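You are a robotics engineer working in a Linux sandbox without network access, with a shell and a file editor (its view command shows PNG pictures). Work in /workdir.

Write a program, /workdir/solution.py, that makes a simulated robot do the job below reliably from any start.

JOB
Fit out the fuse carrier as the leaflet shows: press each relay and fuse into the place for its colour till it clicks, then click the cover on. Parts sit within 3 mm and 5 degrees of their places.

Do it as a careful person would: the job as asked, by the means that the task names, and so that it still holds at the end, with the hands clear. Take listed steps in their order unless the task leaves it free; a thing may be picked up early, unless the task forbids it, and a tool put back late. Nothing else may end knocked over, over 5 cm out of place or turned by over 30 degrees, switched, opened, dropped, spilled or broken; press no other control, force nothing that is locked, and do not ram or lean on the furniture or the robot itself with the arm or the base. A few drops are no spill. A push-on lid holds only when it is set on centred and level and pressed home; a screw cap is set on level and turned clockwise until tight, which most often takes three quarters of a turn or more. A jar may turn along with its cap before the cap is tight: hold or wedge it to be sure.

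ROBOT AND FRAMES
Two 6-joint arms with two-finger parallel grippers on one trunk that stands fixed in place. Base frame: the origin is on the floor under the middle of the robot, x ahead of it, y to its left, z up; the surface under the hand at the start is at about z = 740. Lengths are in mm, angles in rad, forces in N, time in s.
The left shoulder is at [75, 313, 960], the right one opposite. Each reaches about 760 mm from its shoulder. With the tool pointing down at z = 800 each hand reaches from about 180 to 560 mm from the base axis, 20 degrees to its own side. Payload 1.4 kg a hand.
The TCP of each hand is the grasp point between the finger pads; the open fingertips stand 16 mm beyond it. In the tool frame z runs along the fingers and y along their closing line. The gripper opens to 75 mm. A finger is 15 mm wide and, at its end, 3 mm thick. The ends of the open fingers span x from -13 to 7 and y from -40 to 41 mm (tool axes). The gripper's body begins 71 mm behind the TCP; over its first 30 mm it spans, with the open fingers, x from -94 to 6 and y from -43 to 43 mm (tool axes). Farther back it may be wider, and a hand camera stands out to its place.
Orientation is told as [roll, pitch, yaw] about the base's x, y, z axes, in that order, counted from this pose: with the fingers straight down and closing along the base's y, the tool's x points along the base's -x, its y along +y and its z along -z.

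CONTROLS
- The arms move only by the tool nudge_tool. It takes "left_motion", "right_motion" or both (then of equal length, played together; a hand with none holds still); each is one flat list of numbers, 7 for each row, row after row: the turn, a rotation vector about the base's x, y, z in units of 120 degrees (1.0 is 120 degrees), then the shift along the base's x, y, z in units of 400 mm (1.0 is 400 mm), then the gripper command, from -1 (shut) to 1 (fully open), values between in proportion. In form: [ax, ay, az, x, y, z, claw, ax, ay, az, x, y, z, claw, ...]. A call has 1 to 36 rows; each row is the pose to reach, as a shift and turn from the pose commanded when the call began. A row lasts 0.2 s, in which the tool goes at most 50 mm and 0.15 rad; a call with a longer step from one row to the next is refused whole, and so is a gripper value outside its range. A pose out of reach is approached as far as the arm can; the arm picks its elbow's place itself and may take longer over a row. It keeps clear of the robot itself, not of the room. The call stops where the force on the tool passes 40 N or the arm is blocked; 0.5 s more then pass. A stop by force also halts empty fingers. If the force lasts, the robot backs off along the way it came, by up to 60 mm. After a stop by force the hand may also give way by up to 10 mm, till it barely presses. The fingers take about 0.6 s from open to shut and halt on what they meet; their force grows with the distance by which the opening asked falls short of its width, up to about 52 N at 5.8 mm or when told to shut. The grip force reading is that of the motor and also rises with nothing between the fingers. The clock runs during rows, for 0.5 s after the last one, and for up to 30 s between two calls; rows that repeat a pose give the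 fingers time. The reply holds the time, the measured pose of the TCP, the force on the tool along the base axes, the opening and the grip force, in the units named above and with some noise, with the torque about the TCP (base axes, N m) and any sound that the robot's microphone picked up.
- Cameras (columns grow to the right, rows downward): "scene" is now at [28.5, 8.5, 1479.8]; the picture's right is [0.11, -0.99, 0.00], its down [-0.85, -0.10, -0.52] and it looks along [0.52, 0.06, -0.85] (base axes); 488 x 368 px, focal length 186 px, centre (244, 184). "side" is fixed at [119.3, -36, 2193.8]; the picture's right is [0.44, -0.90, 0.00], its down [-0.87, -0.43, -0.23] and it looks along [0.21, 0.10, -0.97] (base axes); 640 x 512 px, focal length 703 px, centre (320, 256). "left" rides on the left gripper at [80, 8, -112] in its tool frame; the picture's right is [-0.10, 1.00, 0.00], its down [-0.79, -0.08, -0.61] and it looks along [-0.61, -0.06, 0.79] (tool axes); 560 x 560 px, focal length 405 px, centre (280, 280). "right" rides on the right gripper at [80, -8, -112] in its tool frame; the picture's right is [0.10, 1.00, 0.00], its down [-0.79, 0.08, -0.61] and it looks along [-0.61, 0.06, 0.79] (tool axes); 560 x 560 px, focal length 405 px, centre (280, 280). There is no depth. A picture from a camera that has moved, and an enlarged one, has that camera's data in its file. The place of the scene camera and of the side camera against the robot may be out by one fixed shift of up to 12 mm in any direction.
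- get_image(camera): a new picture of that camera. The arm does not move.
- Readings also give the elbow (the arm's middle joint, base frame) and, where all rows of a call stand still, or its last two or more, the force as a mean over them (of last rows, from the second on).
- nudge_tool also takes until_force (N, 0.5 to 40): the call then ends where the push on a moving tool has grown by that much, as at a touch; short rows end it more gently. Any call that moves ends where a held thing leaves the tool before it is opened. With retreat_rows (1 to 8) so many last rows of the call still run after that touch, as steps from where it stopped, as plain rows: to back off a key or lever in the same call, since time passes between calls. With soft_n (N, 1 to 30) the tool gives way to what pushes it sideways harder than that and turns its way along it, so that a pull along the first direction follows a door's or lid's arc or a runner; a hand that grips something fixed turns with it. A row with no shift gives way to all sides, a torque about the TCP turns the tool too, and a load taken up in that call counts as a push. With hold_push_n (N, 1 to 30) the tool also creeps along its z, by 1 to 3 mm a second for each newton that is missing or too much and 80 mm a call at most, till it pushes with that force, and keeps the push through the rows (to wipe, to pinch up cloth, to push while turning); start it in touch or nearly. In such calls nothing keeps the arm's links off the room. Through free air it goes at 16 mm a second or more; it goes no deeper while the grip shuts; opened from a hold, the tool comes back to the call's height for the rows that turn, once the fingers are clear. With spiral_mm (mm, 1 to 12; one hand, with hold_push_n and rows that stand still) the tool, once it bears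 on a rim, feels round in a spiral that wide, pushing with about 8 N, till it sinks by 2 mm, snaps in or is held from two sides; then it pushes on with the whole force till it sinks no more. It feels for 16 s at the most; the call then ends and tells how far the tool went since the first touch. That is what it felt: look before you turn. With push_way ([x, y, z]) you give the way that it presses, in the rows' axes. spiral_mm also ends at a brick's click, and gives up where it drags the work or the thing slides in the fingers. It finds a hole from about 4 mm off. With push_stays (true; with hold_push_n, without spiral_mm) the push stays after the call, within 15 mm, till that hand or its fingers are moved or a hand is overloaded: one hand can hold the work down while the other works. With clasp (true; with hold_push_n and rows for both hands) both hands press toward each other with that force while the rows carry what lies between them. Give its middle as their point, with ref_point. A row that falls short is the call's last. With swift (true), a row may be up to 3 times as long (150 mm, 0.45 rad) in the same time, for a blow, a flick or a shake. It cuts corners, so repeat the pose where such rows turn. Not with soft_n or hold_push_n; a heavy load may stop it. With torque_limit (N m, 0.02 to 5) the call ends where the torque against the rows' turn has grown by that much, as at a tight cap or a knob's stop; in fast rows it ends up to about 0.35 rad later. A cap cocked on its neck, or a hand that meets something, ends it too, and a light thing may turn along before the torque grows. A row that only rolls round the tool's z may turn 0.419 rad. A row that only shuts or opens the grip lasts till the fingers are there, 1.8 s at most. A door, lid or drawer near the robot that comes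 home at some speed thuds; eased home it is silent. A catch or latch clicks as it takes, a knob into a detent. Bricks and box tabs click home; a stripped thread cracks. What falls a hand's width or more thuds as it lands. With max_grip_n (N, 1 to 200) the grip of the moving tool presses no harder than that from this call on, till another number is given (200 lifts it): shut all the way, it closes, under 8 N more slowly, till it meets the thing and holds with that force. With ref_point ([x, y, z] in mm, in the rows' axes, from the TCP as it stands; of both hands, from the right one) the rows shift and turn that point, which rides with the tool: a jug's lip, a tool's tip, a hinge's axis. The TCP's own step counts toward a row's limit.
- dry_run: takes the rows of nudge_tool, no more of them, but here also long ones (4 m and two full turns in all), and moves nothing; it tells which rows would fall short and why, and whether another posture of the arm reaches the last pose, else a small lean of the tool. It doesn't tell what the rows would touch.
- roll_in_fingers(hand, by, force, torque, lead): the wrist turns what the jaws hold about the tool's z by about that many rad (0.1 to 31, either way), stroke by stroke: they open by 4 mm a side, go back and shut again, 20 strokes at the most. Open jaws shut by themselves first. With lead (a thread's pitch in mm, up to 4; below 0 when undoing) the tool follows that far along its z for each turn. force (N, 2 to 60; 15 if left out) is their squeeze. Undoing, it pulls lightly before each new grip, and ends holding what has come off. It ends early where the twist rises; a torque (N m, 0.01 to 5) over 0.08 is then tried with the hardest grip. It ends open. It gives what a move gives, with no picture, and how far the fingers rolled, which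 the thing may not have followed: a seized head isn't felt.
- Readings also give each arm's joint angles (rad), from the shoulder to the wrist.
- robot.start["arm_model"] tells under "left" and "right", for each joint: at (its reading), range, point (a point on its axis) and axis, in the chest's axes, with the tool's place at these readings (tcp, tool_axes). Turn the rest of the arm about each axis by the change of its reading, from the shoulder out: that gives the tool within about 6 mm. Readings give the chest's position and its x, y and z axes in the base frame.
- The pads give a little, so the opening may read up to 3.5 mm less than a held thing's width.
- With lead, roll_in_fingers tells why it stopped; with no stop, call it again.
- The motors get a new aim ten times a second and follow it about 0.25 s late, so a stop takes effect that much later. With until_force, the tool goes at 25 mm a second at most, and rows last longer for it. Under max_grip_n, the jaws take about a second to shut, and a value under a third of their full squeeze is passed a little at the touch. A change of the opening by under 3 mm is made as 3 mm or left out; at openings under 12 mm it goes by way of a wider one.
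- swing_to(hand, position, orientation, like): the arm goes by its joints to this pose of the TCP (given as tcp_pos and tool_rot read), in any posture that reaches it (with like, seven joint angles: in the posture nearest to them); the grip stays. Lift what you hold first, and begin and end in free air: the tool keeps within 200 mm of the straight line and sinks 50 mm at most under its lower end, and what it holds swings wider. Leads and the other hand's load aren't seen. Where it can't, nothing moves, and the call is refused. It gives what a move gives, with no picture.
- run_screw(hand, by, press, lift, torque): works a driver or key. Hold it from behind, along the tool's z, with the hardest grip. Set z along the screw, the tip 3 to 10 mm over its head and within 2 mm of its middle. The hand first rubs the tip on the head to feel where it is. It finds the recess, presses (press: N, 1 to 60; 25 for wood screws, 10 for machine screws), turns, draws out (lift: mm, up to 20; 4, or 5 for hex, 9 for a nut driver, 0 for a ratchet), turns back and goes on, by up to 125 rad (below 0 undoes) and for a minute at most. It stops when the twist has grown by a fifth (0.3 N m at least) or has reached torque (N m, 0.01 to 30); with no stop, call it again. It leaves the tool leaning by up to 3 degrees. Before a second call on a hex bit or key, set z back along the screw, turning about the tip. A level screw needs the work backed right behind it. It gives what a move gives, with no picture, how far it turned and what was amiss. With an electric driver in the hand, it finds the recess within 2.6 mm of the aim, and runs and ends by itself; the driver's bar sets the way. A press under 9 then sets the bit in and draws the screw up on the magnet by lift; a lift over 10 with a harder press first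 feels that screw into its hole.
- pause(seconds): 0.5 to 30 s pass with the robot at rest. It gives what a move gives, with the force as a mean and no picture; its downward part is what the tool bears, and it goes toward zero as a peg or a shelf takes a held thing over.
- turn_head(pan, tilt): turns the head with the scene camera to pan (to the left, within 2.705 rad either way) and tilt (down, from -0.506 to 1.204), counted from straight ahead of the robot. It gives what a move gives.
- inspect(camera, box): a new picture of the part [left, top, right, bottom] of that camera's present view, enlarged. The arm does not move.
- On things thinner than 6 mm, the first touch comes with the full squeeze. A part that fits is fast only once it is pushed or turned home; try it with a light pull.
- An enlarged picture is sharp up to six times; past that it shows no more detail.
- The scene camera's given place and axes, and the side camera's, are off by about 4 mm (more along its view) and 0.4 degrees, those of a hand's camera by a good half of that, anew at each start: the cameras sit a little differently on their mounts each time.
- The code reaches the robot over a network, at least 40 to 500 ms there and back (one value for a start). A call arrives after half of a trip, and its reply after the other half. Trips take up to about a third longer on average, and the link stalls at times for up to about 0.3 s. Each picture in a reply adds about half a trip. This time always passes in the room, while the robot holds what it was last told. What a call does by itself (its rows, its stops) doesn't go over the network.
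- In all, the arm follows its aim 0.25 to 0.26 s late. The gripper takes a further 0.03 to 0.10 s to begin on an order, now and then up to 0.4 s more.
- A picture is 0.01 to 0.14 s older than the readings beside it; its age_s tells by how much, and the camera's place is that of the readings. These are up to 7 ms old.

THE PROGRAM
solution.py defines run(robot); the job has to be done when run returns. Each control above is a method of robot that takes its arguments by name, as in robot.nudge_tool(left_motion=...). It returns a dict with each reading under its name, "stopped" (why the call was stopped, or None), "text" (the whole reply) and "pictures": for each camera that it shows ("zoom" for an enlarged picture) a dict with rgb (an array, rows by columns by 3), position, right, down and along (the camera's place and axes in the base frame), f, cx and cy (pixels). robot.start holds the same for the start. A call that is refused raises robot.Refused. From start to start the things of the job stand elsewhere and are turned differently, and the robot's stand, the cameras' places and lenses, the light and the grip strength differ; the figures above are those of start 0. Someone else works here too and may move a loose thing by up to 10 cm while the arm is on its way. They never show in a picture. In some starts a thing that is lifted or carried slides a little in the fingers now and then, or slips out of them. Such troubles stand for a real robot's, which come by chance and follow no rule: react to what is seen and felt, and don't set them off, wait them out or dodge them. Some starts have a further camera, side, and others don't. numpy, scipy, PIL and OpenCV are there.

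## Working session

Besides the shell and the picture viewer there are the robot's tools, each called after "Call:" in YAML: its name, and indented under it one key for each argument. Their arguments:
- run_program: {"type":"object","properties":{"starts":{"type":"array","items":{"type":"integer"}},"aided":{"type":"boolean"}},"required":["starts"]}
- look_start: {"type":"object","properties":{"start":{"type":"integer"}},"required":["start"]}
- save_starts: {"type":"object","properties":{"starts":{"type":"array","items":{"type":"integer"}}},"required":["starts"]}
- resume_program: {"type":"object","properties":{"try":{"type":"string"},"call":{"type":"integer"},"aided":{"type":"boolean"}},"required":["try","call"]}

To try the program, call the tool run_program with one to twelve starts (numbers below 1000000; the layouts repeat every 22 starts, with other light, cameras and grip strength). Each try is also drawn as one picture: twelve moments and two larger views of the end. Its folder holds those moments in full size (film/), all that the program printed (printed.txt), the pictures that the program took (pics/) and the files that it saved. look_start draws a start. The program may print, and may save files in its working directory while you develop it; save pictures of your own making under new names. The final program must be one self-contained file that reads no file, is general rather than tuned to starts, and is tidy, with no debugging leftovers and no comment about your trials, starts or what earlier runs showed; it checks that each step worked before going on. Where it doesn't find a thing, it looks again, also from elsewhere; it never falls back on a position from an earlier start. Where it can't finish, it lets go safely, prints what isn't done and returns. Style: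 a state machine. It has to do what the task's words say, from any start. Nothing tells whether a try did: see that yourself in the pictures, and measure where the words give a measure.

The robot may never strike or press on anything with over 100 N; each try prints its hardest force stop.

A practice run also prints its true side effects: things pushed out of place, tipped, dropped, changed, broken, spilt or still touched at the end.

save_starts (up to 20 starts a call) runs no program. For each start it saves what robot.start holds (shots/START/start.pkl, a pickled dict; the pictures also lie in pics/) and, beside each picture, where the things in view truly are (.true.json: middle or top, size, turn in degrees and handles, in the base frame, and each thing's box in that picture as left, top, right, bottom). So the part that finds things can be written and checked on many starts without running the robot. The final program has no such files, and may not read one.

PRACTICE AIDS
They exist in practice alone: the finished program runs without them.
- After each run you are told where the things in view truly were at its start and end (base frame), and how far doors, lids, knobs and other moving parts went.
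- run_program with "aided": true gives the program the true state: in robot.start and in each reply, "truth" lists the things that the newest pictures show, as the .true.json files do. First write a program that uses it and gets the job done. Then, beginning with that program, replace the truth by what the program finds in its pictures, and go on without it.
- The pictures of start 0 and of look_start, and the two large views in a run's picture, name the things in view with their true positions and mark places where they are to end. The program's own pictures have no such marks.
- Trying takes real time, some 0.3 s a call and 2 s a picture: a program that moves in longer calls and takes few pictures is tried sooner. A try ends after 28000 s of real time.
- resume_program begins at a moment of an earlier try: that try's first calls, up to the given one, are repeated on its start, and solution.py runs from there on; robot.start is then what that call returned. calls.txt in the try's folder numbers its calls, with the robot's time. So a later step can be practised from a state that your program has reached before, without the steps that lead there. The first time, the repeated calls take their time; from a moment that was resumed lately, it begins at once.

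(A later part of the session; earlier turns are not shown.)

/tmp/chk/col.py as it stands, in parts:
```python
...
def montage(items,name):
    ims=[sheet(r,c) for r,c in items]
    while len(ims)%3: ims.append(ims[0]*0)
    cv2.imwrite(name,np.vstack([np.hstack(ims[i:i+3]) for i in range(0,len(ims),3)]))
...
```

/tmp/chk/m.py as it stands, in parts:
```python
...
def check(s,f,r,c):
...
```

Call:
run_program:
  starts: [308,309,310,311,312,313,314,315,316,317,318]

```text
start 308: the program ran to its end; ended at 1513 s after 954 calls; force stops 0; side effects: none; picture: runs/070_start308/film.png
truly, at the start (base frame, mm): blade fuse middle [445.0, 295.0, 751.0], turned 104.0 degrees; blade fuse middle [477.0, 526.0, 744.0], turned 159.0 degrees; blade fuse middle [332.0, 5.0, 744.0], turned 164.0 degrees; blade fuse middle [349.0, 92.0, 744.0], turned -167.0 degrees; blade fuse middle [269.0, 159.0, 744.0], turned -129.0 degrees; blade fuse middle [545.0, 375.0, 744.0], turned -118.0 degrees; blade fuse middle [594.0, 163.0, 744.0], turned 179.0 degrees; blade fuse middle [502.0, 310.0, 750.0], turned 17.0 degrees; relay middle [464.0, -360.0, 752.0], turned 56.0 degrees; relay middle [549.0, -68.0, 752.0], turned 77.0 degrees; relay middle [381.0, -81.0, 752.0], turned -24.0 degrees; relay middle [617.0, 99.0, 752.0], turned 123.0 degrees; fuse cover middle [733.0, -187.0, 773.0], turned 15.0 degrees; fuse rack middle [380.0, 396.0, 750.0], turned -76.0 degrees; relay rack middle [487.0, -164.0, 750.0], turned -76.0 degrees
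truly, at the end (base frame, mm): blade fuse middle [456.0, 94.0, 785.0], turned 104.0 degrees; blade fuse middle [429.0, 202.0, 785.0], turned 104.0 degrees; blade fuse middle [435.0, 175.0, 785.0], turned -76.0 degrees; blade fuse middle [463.0, 67.0, 785.0], turned -76.0 degrees; blade fuse middle [449.0, 121.0, 785.0], turned 104.0 degrees; blade fuse middle [422.0, 230.0, 785.0], turned 104.0 degrees; blade fuse middle [442.0, 148.0, 785.0], turned -76.0 degrees; blade fuse middle [470.0, 40.0, 785.0], turned -76.0 degrees; relay middle [504.0, 121.0, 789.0], turned 104.0 degrees; relay middle [490.0, 175.0, 789.0], turned 104.0 degrees; relay middle [476.0, 229.0, 789.0], turned 104.0 degrees; relay middle [518.0, 66.0, 789.0], turned 104.0 degrees; fuse cover middle [471.0, 141.0, 806.0], turned 104.0 degrees; fuse rack middle [380.0, 396.0, 750.0], turned -76.0 degrees
Done: all relays and fuses and the cover are home.

start 309: the program ran to its end; ended at 1705 s after 922 calls; force stops 0; side effects: none; picture: runs/070_start309/film.png
truly, at the start (base frame, mm): blade fuse middle [392.0, 106.0, 744.0], turned 13.0 degrees; blade fuse middle [228.0, 147.0, 744.0], turned 1.0 degrees; blade fuse middle [622.0, 140.0, 744.0], turned 83.0 degrees; blade fuse middle [493.0, 127.0, 749.0], turned 94.0 degrees; blade fuse middle [582.0, 221.0, 744.0], turned 167.0 degrees; blade fuse middle [378.0, 378.0, 744.0], turned 175.0 degrees; blade fuse middle [382.0, 29.0, 744.0], turned 162.0 degrees; relay middle [636.0, -53.0, 752.0], turned 152.0 degrees; relay middle [321.0, -326.0, 752.0], turned 86.0 degrees; relay middle [288.0, -185.0, 752.0], turned -61.0 degrees; relay middle [418.0, -341.0, 752.0], turned 54.0 degrees; fuse cover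 middle [652.0, -286.0, 773.0], turned -1.0 degrees; fuse rack middle [472.0, 235.0, 750.0], turned -86.0 degrees; relay rack middle [477.0, -336.0, 750.0], turned -86.0 degrees
truly, at the end (base frame, mm): blade fuse middle [483.0, 63.0, 785.0], turned -86.0 degrees; blade fuse middle [485.0, 35.0, 785.0], turned 94.0 degrees; blade fuse middle [487.0, 7.0, 785.0], turned -86.0 degrees; blade fuse middle [495.0, -105.0, 785.0], turned 94.0 degrees; blade fuse middle [491.0, -49.0, 785.0], turned 94.0 degrees; blade fuse middle [492.0, -77.0, 785.0], turned 94.0 degrees; blade fuse middle [489.0, -21.0, 785.0], turned 94.0 degrees; blade fuse middle [497.0, -133.0, 785.0], turned -86.0 degrees; relay middle [537.0, 53.0, 789.0], turned 94.0 degrees; relay middle [541.0, -3.0, 789.0], turned 94.0 degrees; relay middle [545.0, -59.0, 789.0], turned -86.0 degrees; relay middle [548.0, -115.0, 789.0], turned 94.0 degrees; fuse cover middle [516.0, -33.0, 806.0], turned 94.0 degrees
Done: all relays and fuses and the cover are home.
Setbacks on the way: K2: the thing isn't where it was.

start 310: the program ran to its end; ended at 2052 s after 1138 calls; force stops 0; side effects: none; picture: runs/070_start310/film.png
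truly, at the start (base frame, mm): blade fuse middle [557.0, 598.0, 744.0], turned -22.0 degrees; blade fuse middle [229.0, 336.0, 744.0], turned -147.0 degrees; blade fuse middle [569.0, 384.0, 744.0], turned -17.0 degrees; blade fuse middle [341.0, 358.0, 744.0], turned 71.0 degrees; blade fuse middle [589.0, 296.0, 744.0], turned 93.0 degrees; blade fuse middle [569.0, 491.0, 744.0], turned -158.0 degrees; blade fuse middle [415.0, 335.0, 750.0], turned 85.0 degrees; blade fuse middle [290.0, 169.0, 744.0], turned 12.0 degrees; relay middle [255.0, -121.0, 752.0], turned 146.0 degrees; relay middle [557.0, -70.0, 752.0], turned -85.0 degrees; relay middle [346.0, 112.0, 752.0], turned -92.0 degrees; relay middle [598.0, 161.0, 752.0], turned 155.0 degrees; fuse cover middle [702.0, -185.0, 773.0], turned -179.0 degrees; relay rack middle [444.0, -111.0, 750.0], turned -85.0 degrees; fuse rack middle [424.0, 459.0, 750.0], turned -85.0 degrees
truly, at the end (base frame, mm): blade fuse middle [453.0, 149.0, 785.0], turned -85.0 degrees; blade fuse middle [442.0, 260.0, 785.0], turned -85.0 degrees; blade fuse middle [444.0, 232.0, 785.0], turned -85.0 degrees; blade fuse middle [448.0, 204.0, 785.0], turned -85.0 degrees; blade fuse middle [450.0, 176.0, 785.0], turned 95.0 degrees; blade fuse middle [439.0, 288.0, 785.0], turned -85.0 degrees; blade fuse middle [456.0, 121.0, 785.0], turned 95.0 degrees; blade fuse middle [458.0, 93.0, 785.0], turned 95.0 degrees; relay middle [493.0, 279.0, 789.0], turned 96.0 degrees; relay middle [499.0, 223.0, 789.0], turned -84.0 degrees; relay middle [504.0, 168.0, 789.0], turned -84.0 degrees; relay middle [510.0, 112.0, 789.0], turned 96.0 degrees; fuse cover middle [475.0, 193.0, 806.0], turned -84.0 degrees; fuse rack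 middle [424.0, 459.0, 750.0], turned -85.0 degrees
Done: all relays and fuses and the cover are home.
Setbacks on the way: F5: the thing is out of reach.

start 311: the program ran to its end; ended at 1525 s after 1029 calls; force stops 1, the hardest at 40 N; side effects: none; picture: runs/070_start311/film.png
truly, at the start (base frame, mm): blade fuse middle [366.0, 216.0, 747.0], turned -167.0 degrees; blade fuse middle [261.0, 152.0, 744.0], turned -121.0 degrees; blade fuse middle [550.0, 166.0, 748.0], turned 13.0 degrees; blade fuse middle [289.0, 394.0, 744.0], turned -10.0 degrees; blade fuse middle [348.0, 154.0, 744.0], turned 86.0 degrees; blade fuse middle [295.0, 253.0, 744.0], turned 172.0 degrees; blade fuse middle [559.0, 278.0, 744.0], turned 20.0 degrees; blade fuse middle [498.0, 494.0, 744.0], turned -55.0 degrees; relay middle [320.0, -3.0, 752.0], turned -71.0 degrees; relay middle [392.0, -215.0, 752.0], turned 170.0 degrees; relay middle [751.0, -75.0, 752.0], turned 108.0 degrees; relay middle [319.0, 84.0, 752.0], turned 72.0 degrees; fuse cover middle [692.0, -224.0, 773.0], turned 173.0 degrees; fuse rack middle [390.0, 385.0, 750.0], turned -77.0 degrees; relay rack middle [479.0, -179.0, 750.0], turned -77.0 degrees; leaflet middle [752.0, 238.0, 873.0], turned -83.0 degrees
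truly, at the end (base frame, mm): blade fuse middle [457.0, 80.0, 785.0], turned 103.0 degrees; blade fuse middle [469.0, 26.0, 785.0], turned 103.0 degrees; blade fuse middle [439.0, 162.0, 785.0], turned -77.0 degrees; blade fuse middle [463.0, 53.0, 785.0], turned -77.0 degrees; blade fuse middle [451.0, 108.0, 785.0], turned 103.0 degrees; blade fuse middle [426.0, 217.0, 785.0], turned 103.0 degrees; blade fuse middle [445.0, 135.0, 785.0], turned -77.0 degrees; blade fuse middle [432.0, 189.0, 785.0], turned 103.0 degrees; relay middle [481.0, 215.0, 789.0], turned 103.0 degrees; relay middle [493.0, 160.0, 789.0], turned 103.0 degrees; relay middle [505.0, 105.0, 789.0], turned -77.0 degrees; relay middle [518.0, 51.0, 789.0], turned 103.0 degrees; fuse cover middle [473.0, 127.0, 806.0], turned -77.0 degrees; fuse rack middle [390.0, 385.0, 750.0], turned -77.0 degrees
Done: all relays and fuses and the cover are home.
Setbacks on the way: F3: stopped in row 7 (left hand): the force on the tool passed its limit at 40 N (the readings are from after the stop); the commanded pose is now the measured one.

start 312: the program ran to its end; ended at 1453 s after 1025 calls; force stops 0; side effects: none; picture: runs/070_start312/film.png
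truly, at the start (base frame, mm): blade fuse middle [599.0, 259.0, 744.0], turned 83.0 degrees; blade fuse middle [324.0, 180.0, 744.0], turned 88.0 degrees; blade fuse middle [582.0, 92.0, 744.0], turned -162.0 degrees; blade fuse middle [366.0, 127.0, 744.0], turned -102.0 degrees; blade fuse middle [344.0, 22.0, 744.0], turned -103.0 degrees; blade fuse middle [611.0, 5.0, 744.0], turned -68.0 degrees; blade fuse middle [383.0, 207.0, 744.0], turned 105.0 degrees; blade fuse middle [442.0, 180.0, 749.0], turned 92.0 degrees; relay middle [393.0, -70.0, 752.0], turned 9.0 degrees; relay middle [382.0, -284.0, 752.0], turned -143.0 degrees; relay middle [322.0, -408.0, 752.0], turned -95.0 degrees; relay middle [256.0, -164.0, 752.0], turned 16.0 degrees; fuse cover middle [634.0, -397.0, 773.0], turned -115.0 degrees; relay rack middle [445.0, -284.0, 750.0], turned -88.0 degrees; fuse rack middle [460.0, 287.0, 750.0], turned -88.0 degrees
truly, at the end (base frame, mm): blade fuse middle [465.0, 115.0, 785.0], turned -88.0 degrees; blade fuse middle [466.0, 87.0, 785.0], turned 92.0 degrees; blade fuse middle [467.0, 59.0, 785.0], turned -88.0 degrees; blade fuse middle [468.0, 31.0, 785.0], turned 92.0 degrees; blade fuse middle [469.0, 3.0, 785.0], turned -88.0 degrees; blade fuse middle [470.0, -25.0, 785.0], turned -88.0 degrees; blade fuse middle [471.0, -53.0, 785.0], turned 92.0 degrees; blade fuse middle [472.0, -81.0, 785.0], turned 92.0 degrees; relay middle [522.0, -9.0, 789.0], turned 92.0 degrees; relay middle [520.0, 47.0, 789.0], turned 92.0 degrees; relay middle [518.0, 103.0, 789.0], turned 92.0 degrees; relay middle [524.0, -65.0, 789.0], turned 92.0 degrees; fuse cover middle [494.0, 18.0, 806.0], turned -88.0 degrees; relay rack middle [445.0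, -284.0, 750.0], turned -88.0 degrees
Done: all relays and fuses and the cover are home.

start 313: the program ran to its end; ended at 2536 s after 1397 calls; force stops 0; side effects: none; picture: runs/070_start313/film.png
truly, at the start (base frame, mm): blade fuse middle [507.0, 133.0, 744.0], turned -13.0 degrees; blade fuse middle [571.0, 396.0, 744.0], turned 55.0 degrees; blade fuse middle [374.0, 69.0, 744.0], turned 119.0 degrees; blade fuse middle [706.0, 290.0, 744.0], turned 153.0 degrees; blade fuse middle [632.0, 198.0, 744.0], turned -133.0 degrees; blade fuse middle [638.0, -63.0, 744.0], turned 174.0 degrees; blade fuse middle [398.0, -58.0, 744.0], turned 49.0 degrees; blade fuse middle [588.0, -31.0, 744.0], turned -73.0 degrees; relay middle [287.0, -47.0, 752.0], turned 131.0 degrees; relay middle [313.0, -373.0, 752.0], turned -1.0 degrees; relay middle [618.0, -121.0, 752.0], turned 39.0 degrees; relay middle [321.0, -294.0, 752.0], turned 136.0 degrees; fuse cover middle [580.0, -384.0, 773.0], turned 78.0 degrees; relay rack middle [401.0, -334.0, 750.0], turned -96.0 degrees; fuse rack middle [500.0, 228.0, 750.0], turned -96.0 degrees
truly, at the end (base frame, mm): blade fuse middle [464.0, -82.0, 785.0], turned 84.0 degrees; blade fuse middle [476.0, 29.0, 785.0], turned 84.0 degrees; blade fuse middle [473.0, 1.0, 785.0], turned -96.0 degrees; blade fuse middle [460.0, -110.0, 785.0], turned -96.0 degrees; blade fuse middle [467.0, -54.0, 785.0], turned -96.0 degrees; blade fuse middle [480.0, 57.0, 785.0], turned -96.0 degrees; blade fuse middle [470.0, -26.0, 785.0], turned 84.0 degrees; blade fuse middle [458.0, -138.0, 785.0], turned 84.0 degrees; relay middle [531.0, 37.0, 789.0], turned 83.0 degrees; relay middle [524.0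, -18.0, 789.0], turned -97.0 degrees; relay middle [518.0, -74.0, 789.0], turned -97.0 degrees; relay middle [512.0, -129.0, 789.0], turned -97.0 degrees; fuse cover middle [494.0, -43.0, 806.0], turned 83.0 degrees; relay rack middle [401.0, -334.0, 750.0], turned -96.0 degrees
Done: all relays and fuses and the cover are home.
Setbacks on the way: K2: the thing isn't where it was; K2: the thing is out of reach; K1: stopped in row 13 (right hand): the held thing left the tool; the commanded pose is now the measured one; K3: the held part isn't made out; K3: the part isn't in its place.

start 314: the program ran to its end; ended at 2142 s after 1163 calls; force stops 1, the hardest at 40 N; side effects: none; picture: runs/070_start314/film.png
truly, at the start (base frame, mm): blade fuse middle [434.0, 239.0, 744.0], turned -59.0 degrees; blade fuse middle [706.0, -13.0, 744.0], turned 169.0 degrees; blade fuse middle [489.0, 59.0, 744.0], turned 163.0 degrees; blade fuse middle [404.0, 72.0, 744.0], turned 62.0 degrees; blade fuse middle [654.0, -158.0, 744.0], turned -88.0 degrees; blade fuse middle [523.0, 107.0, 746.0], turned 123.0 degrees; blade fuse middle [367.0, -16.0, 744.0], turned -44.0 degrees; blade fuse middle [721.0, 88.0, 744.0], turned 82.0 degrees; relay middle [328.0, -381.0, 752.0], turned 93.0 degrees; relay middle [376.0, -116.0, 752.0], turned -33.0 degrees; relay middle [337.0, -166.0, 752.0], turned 87.0 degrees; relay middle [612.0, -221.0, 754.0], turned 78.0 degrees; fuse cover middle [602.0, -482.0, 773.0], turned -119.0 degrees; relay rack middle [438.0, -360.0, 750.0], turned -101.0 degrees; fuse rack middle [584.0, 191.0, 750.0], turned -101.0 degrees
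truly, at the end (base frame, mm): blade fuse middle [549.0, 23.0, 785.0], turned 79.0 degrees; blade fuse middle [511.0, -169.0, 785.0], turned 79.0 degrees; blade fuse middle [538.0, -32.0, 785.0], turned 79.0 degrees; blade fuse middle [516.0, -142.0, 785.0], turned 79.0 degrees; blade fuse middle [527.0, -87.0, 785.0], turned 79.0 degrees; blade fuse middle [521.0, -114.0, 785.0], turned 79.0 degrees; blade fuse middle [533.0, -59.0, 785.0], turned 79.0 degrees; blade fuse middle [544.0, -4.0, 785.0], turned 79.0 degrees; relay middle [576.0, -111.0, 789.0], turned 78.0 degrees; relay middle [587.0, -56.0, 789.0], turned 78.0 degrees; relay middle [598.0, -1.0, 789.0], turned 79.0 degrees; relay middle [565.0, -166.0, 789.0], turned 78.0 degrees; fuse cover middle [555.0, -78.0, 806.0], turned -101.0 degrees; relay rack middle [438.0, -360.0, 750.0], turned -101.0 degrees
Done: all relays and fuses and the cover are home.

start 315: the program ran to its end; ended at 1546 s after 981 calls; force stops 0; side effects: none; picture: runs/070_start315/film.png
truly, at the start (base frame, mm): blade fuse middle [452.0, 407.0, 744.0], turned -173.0 degrees; blade fuse middle [677.0, -6.0, 744.0], turned 114.0 degrees; blade fuse middle [337.0, -24.0, 744.0], turned -176.0 degrees; blade fuse middle [505.0, 281.0, 744.0], turned -60.0 degrees; blade fuse middle [574.0, 191.0, 744.0], turned 88.0 degrees; blade fuse middle [306.0, 152.0, 744.0], turned 144.0 degrees; blade fuse middle [290.0, 276.0, 744.0], turned -164.0 degrees; blade fuse middle [584.0, 254.0, 744.0], turned 17.0 degrees; relay middle [393.0, -22.0, 752.0], turned 21.0 degrees; relay middle [393.0, -204.0, 752.0], turned -106.0 degrees; relay middle [644.0, -182.0, 752.0], turned 31.0 degrees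; relay middle [393.0, 95.0, 752.0], turned 101.0 degrees; fuse cover middle [744.0, -341.0, 773.0], turned -53.0 degrees; fuse rack middle [441.0, 238.0, 750.0], turned -75.0 degrees; relay rack middle [546.0, -309.0, 750.0], turned -75.0 degrees
truly, at the end (base frame, mm): blade fuse middle [513.0, -51.0, 785.0], turned 105.0 degrees; blade fuse middle [485.0, 57.0, 785.0], turned -75.0 degrees; blade fuse middle [492.0, 30.0, 785.0], turned 105.0 degrees; blade fuse middle [499.0, 3.0, 785.0], turned 105.0 degrees; blade fuse middle [506.0, -24.0, 785.0], turned 105.0 degrees; blade fuse middle [478.0, 84.0, 785.0], turned 105.0 degrees; blade fuse middle [521.0, -78.0, 785.0], turned -75.0 degrees; blade fuse middle [528.0, -105.0, 785.0], turned -75.0 degrees; relay middle [532.0, 84.0, 789.0], turned 105.0 degrees; relay middle [547.0, 30.0, 789.0], turned 104.0 degrees; relay middle [561.0, -24.0, 789.0], turned 105.0 degrees; relay middle [575.0, -78.0, 789.0], turned 104.0 degrees; fuse cover middle [528.0, -4.0, 806.0], turned -75.0 degrees
Done: all relays and fuses and the cover are home.
Setbacks on the way: cover: no clear path.

start 316: the program ran to its end; ended at 1770 s after 1151 calls; force stops 0; side effects: none; picture: runs/070_start316/film.png
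truly, at the start (base frame, mm): blade fuse middle [540.0, 125.0, 744.0], turned 178.0 degrees; blade fuse middle [706.0, 217.0, 744.0], turned -25.0 degrees; blade fuse middle [700.0, 147.0, 744.0], turned -33.0 degrees; blade fuse middle [425.0, 263.0, 744.0], turned 113.0 degrees; blade fuse middle [389.0, -24.0, 744.0], turned -162.0 degrees; blade fuse middle [523.0, 377.0, 744.0], turned 121.0 degrees; blade fuse middle [638.0, -15.0, 747.0], turned -8.0 degrees; blade fuse middle [432.0, 53.0, 744.0], turned -114.0 degrees; relay middle [401.0, -171.0, 752.0], turned -160.0 degrees; relay middle [360.0, -422.0, 752.0], turned -127.0 degrees; relay middle [480.0, -212.0, 755.0], turned -135.0 degrees; relay middle [529.0, -498.0, 752.0], turned 177.0 degrees; fuse cover middle [649.0, -355.0, 773.0], turned -7.0 degrees; relay rack middle [442.0, -337.0, 750.0], turned -98.0 degrees; fuse rack middle [559.0, 222.0, 750.0], turned -98.0 degrees
truly, at the end (base frame, mm): blade fuse middle [513.0, -87.0, 785.0], turned -98.0 degrees; blade fuse middle [505.0, -142.0, 785.0], turned -98.0 degrees; blade fuse middle [526.0, -4.0, 785.0], turned -98.0 degrees; blade fuse middle [522.0, -31.0, 785.0], turned 82.0 degrees; blade fuse middle [518.0, -59.0, 785.0], turned 82.0 degrees; blade fuse middle [534.0, 52.0, 785.0], turned 82.0 degrees; blade fuse middle [509.0, -115.0, 785.0], turned 82.0 degrees; blade fuse middle [530.0, 24.0, 785.0], turned 82.0 degrees; relay middle [584.0, 30.0, 789.0], turned 83.0 degrees; relay middle [576.0, -25.0, 789.0], turned 82.0 degrees; relay middle [568.0, -81.0, 789.0], turned -99.0 degrees; relay middle [559.0, -136.0, 789.0], turned 81.0 degrees; fuse cover middle [545.0, -49.0, 806.0], turned 82.0 degrees; relay rack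 middle [442.0, -337.0, 750.0], turned -98.0 degrees
Done: all relays and fuses and the cover are home.
Setbacks on the way: F7: no clear path.

start 317: the program ran to its end; ended at 1964 s after 1215 calls; force stops 0; side effects: none; picture: runs/070_start317/film.png
truly, at the start (base frame, mm): blade fuse middle [567.0, 358.0, 744.0], turned 116.0 degrees; blade fuse middle [633.0, 272.0, 744.0], turned 71.0 degrees; blade fuse middle [366.0, 115.0, 744.0], turned -52.0 degrees; blade fuse middle [594.0, 210.0, 744.0], turned 108.0 degrees; blade fuse middle [652.0, 129.0, 744.0], turned -119.0 degrees; blade fuse middle [293.0, 202.0, 744.0], turned 124.0 degrees; blade fuse middle [358.0, 198.0, 744.0], turned -75.0 degrees; blade fuse middle [644.0, 0.0, 744.0], turned -55.0 degrees; relay middle [261.0, -246.0, 752.0], turned -163.0 degrees; relay middle [336.0, -75.0, 752.0], turned 156.0 degrees; relay middle [277.0, -360.0, 752.0], turned -123.0 degrees; relay middle [327.0, -8.0, 752.0], turned 92.0 degrees; fuse cover middle [623.0, -414.0, 773.0], turned 159.0 degrees; fuse rack middle [505.0, 219.0, 750.0], turned -96.0 degrees; relay rack middle [408.0, -344.0, 750.0], turned -96.0 degrees
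truly, at the end (base frame, mm): blade fuse middle [485.0, 48.0, 785.0], turned 84.0 degrees; blade fuse middle [482.0, 20.0, 785.0], turned -96.0 degrees; blade fuse middle [479.0, -8.0, 785.0], turned 84.0 degrees; blade fuse middle [467.0, -119.0, 785.0], turned -96.0 degrees; blade fuse middle [473.0, -63.0, 785.0], turned 84.0 degrees; blade fuse middle [470.0, -91.0, 785.0], turned 84.0 degrees; blade fuse middle [476.0, -36.0, 785.0], turned -96.0 degrees; blade fuse middle [463.0, -147.0, 785.0], turned 84.0 degrees; relay middle [524.0, -83.0, 789.0], turned -96.0 degrees; relay middle [530.0, -28.0, 789.0], turned 84.0 degrees; relay middle [536.0, 28.0, 789.0], turned 83.0 degrees; relay middle [518.0, -139.0, 789.0], turned 84.0 degrees; fuse cover middle [500.0, -52.0, 806.0], turned -96.0 degrees; relay rack middle [408.0, -344.0, 750.0], turned -96.0 degrees
Done: all relays and fuses and the cover are home.
Setbacks on the way: K3: the taking hand doesn't make out the part.

start 318: the program ran to its end; ended at 1429 s after 984 calls; force stops 0; side effects: none; picture: runs/070_start318/film.png
truly, at the start (base frame, mm): blade fuse middle [389.0, 332.0, 744.0], turned -157.0 degrees; blade fuse middle [382.0, 94.0, 744.0], turned -68.0 degrees; blade fuse middle [556.0, 465.0, 744.0], turned -96.0 degrees; blade fuse middle [305.0, 311.0, 744.0], turned -91.0 degrees; blade fuse middle [438.0, -9.0, 744.0], turned 107.0 degrees; blade fuse middle [453.0, 114.0, 744.0], turned 139.0 degrees; blade fuse middle [466.0, 204.0, 744.0], turned -170.0 degrees; blade fuse middle [570.0, 224.0, 750.0], turned 88.0 degrees; relay middle [484.0, 58.0, 754.0], turned -94.0 degrees; relay middle [358.0, -90.0, 752.0], turned -169.0 degrees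; relay middle [366.0, -223.0, 752.0], turned 149.0 degrees; relay middle [475.0, -406.0, 752.0], turned 148.0 degrees; fuse cover middle [764.0, -322.0, 773.0], turned 20.0 degrees; fuse rack middle [551.0, 337.0, 750.0], turned -91.0 degrees; relay rack middle [501.0, -232.0, 750.0], turned -91.0 degrees
truly, at the end (base frame, mm): blade fuse middle [545.0, 165.0, 785.0], turned -91.0 degrees; blade fuse middle [545.0, 137.0, 785.0], turned -91.0 degrees; blade fuse middle [544.0, 109.0, 785.0], turned 89.0 degrees; blade fuse middle [544.0, 81.0, 785.0], turned 89.0 degrees; blade fuse middle [543.0, 53.0, 785.0], turned -91.0 degrees; blade fuse middle [542.0, 25.0, 785.0], turned 89.0 degrees; blade fuse middle [542.0, -3.0, 785.0], turned -91.0 degrees; blade fuse middle [541.0, -31.0, 785.0], turned 89.0 degrees; relay middle [598.0, 149.0, 789.0], turned -91.0 degrees; relay middle [597.0, 93.0, 789.0], turned 88.0 degrees; relay middle [595.0, 38.0, 788.0], turned 88.0 degrees; relay middle [593.0, -18.0, 789.0], turned 89.0 degrees; fuse cover middle [569.0, 66.0, 806.0], turned 89.0 degrees
Done: all relays and fuses and the cover are home.
Setbacks on the way: K3: the part has moved since it was seated.
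```

```bash
cd /tmp/chk && cat > m70.py <<'E'
from m import *
import col
N={
308:([(456,94,104),(429,202,104),(435,175,-76),(463,67,-76),(449,121,104),(422,230,104),(442,148,-76),(470,40,-76)],[(504,121,104),(490,175,104),(476,229,104),(518,66,104)],(471,141,104)),
309:([(483,63,-86),(485,35,94),(487,7,-86),(495,-105,94),(491,-49,94),(492,-77,94),(489,-21,94),(497,-133,-86)],[(537,53,94),(541,-3,94),(545,-59,-86),(548,-115,94)],(516,-33,94)),
310:([(453,149,-85),(442,260,-85),(444,232,-85),(448,204,-85),(450,176,95),(439,288,-85),(456,121,95),(458,93,95)],[(493,279,96),(499,223,-84),(504,168,-84),(510,112,96)],(475,193,-84)),
311:([(457,80,103),(469,26,103),(439,162,-77),(463,53,-77),(451,108,103),(426,217,103),(445,135,-77),(432,189,103)],[(481,215,103),(493,160,103),(505,105,-77),(518,51,103)],(473,127,-77)),
312:([(465,115,-88),(466,87,92),(467,59,-88),(468,31,92),(469,3,-88),(470,-25,-88),(471,-53,92),(472,-81,92)],[(522,-9,92),(520,47,92),(518,103,92),(524,-65,92)],(494,18,-88)),
313:([(464,-82,84),(476,29,84),(473,1,-96),(460,-110,-96),(467,-54,-96),(480,57,-96),(470,-26,84),(458,-138,84)],[(531,37,83),(524,-18,-97),(518,-74,-97),(512,-129,-97)],(494,-43,83)),
314:([(549,23,79),(511,-169,79),(538,-32,79),(516,-142,79),(527,-87,79),(521,-114,79),(533,-59,79),(544,-4,79)],[(576,-111,78),(587,-56,78),(598,-1,79),(565,-166,78)],(555,-78,-101)),
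315:([(513,-51,105),(485,57,-75),(492,30,105),(499,3,105),(506,-24,105),(478,84,105),(521,-78,-75),(528,-105,-75)],[(532,84,105),(547,30,104),(561,-24,105),(575,-78,104)],(528,-4,-75)),
316:([(513,-87,-98),(505,-142,-98),(526,-4,-98),(522,-31,82),(518,-59,82),(534,52,82),(509,-115,82),(530,24,82)],[(584,30,83),(576,-25,82),(568,-81,-99),(559,-136,81)],(545,-49,82)),
317:([(485,48,84),(482,20,-96),(479,-8,84),(467,-119,-96),(473,-63,84),(470,-91,84),(476,-36,-96),(463,-147,84)],[(524,-83,-96),(530,-28,84),(536,28,83),(518,-139,84)],(500,-52,-96)),
318:([(545,165,-91),(545,137,-91),(544,109,89),(544,81,89),(543,53,-91),(542,25,89),(542,-3,-91),(541,-31,89)],[(598,149,-91),(597,93,88),(595,38,88),(593,-18,89)],(569,66,89)),
}
for s,v in N.items(): check(s,*v)
col.montage([(f'070_start{s}',v[2]) for s,v in N.items()],'/workdir/v/colours_070.png')
E
python m70.py; rm -rf /workdir/__pycache__
```

```text
308 worst offset 0.8 mm, worst turn 0.3 deg, distinct places 13
309 worst offset 0.8 mm, worst turn 0.0 deg, distinct places 13
310 worst offset 0.7 mm, worst turn 0.7 deg, distinct places 13
311 worst offset 0.7 mm, worst turn 0.3 deg, distinct places 13
312 worst offset 0.8 mm, worst turn 0.1 deg, distinct places 13
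313 worst offset 0.8 mm, worst turn 0.6 deg, distinct places 13
314 worst offset 0.7 mm, worst turn 0.6 deg, distinct places 13
315 worst offset 0.5 mm, worst turn 0.8 deg, distinct places 13
316 worst offset 0.7 mm, worst turn 1.5 deg, distinct places 13
317 worst offset 0.8 mm, worst turn 0.7 deg, distinct places 13
318 worst offset 1.0 mm, worst turn 0.6 deg, distinct places 13
```

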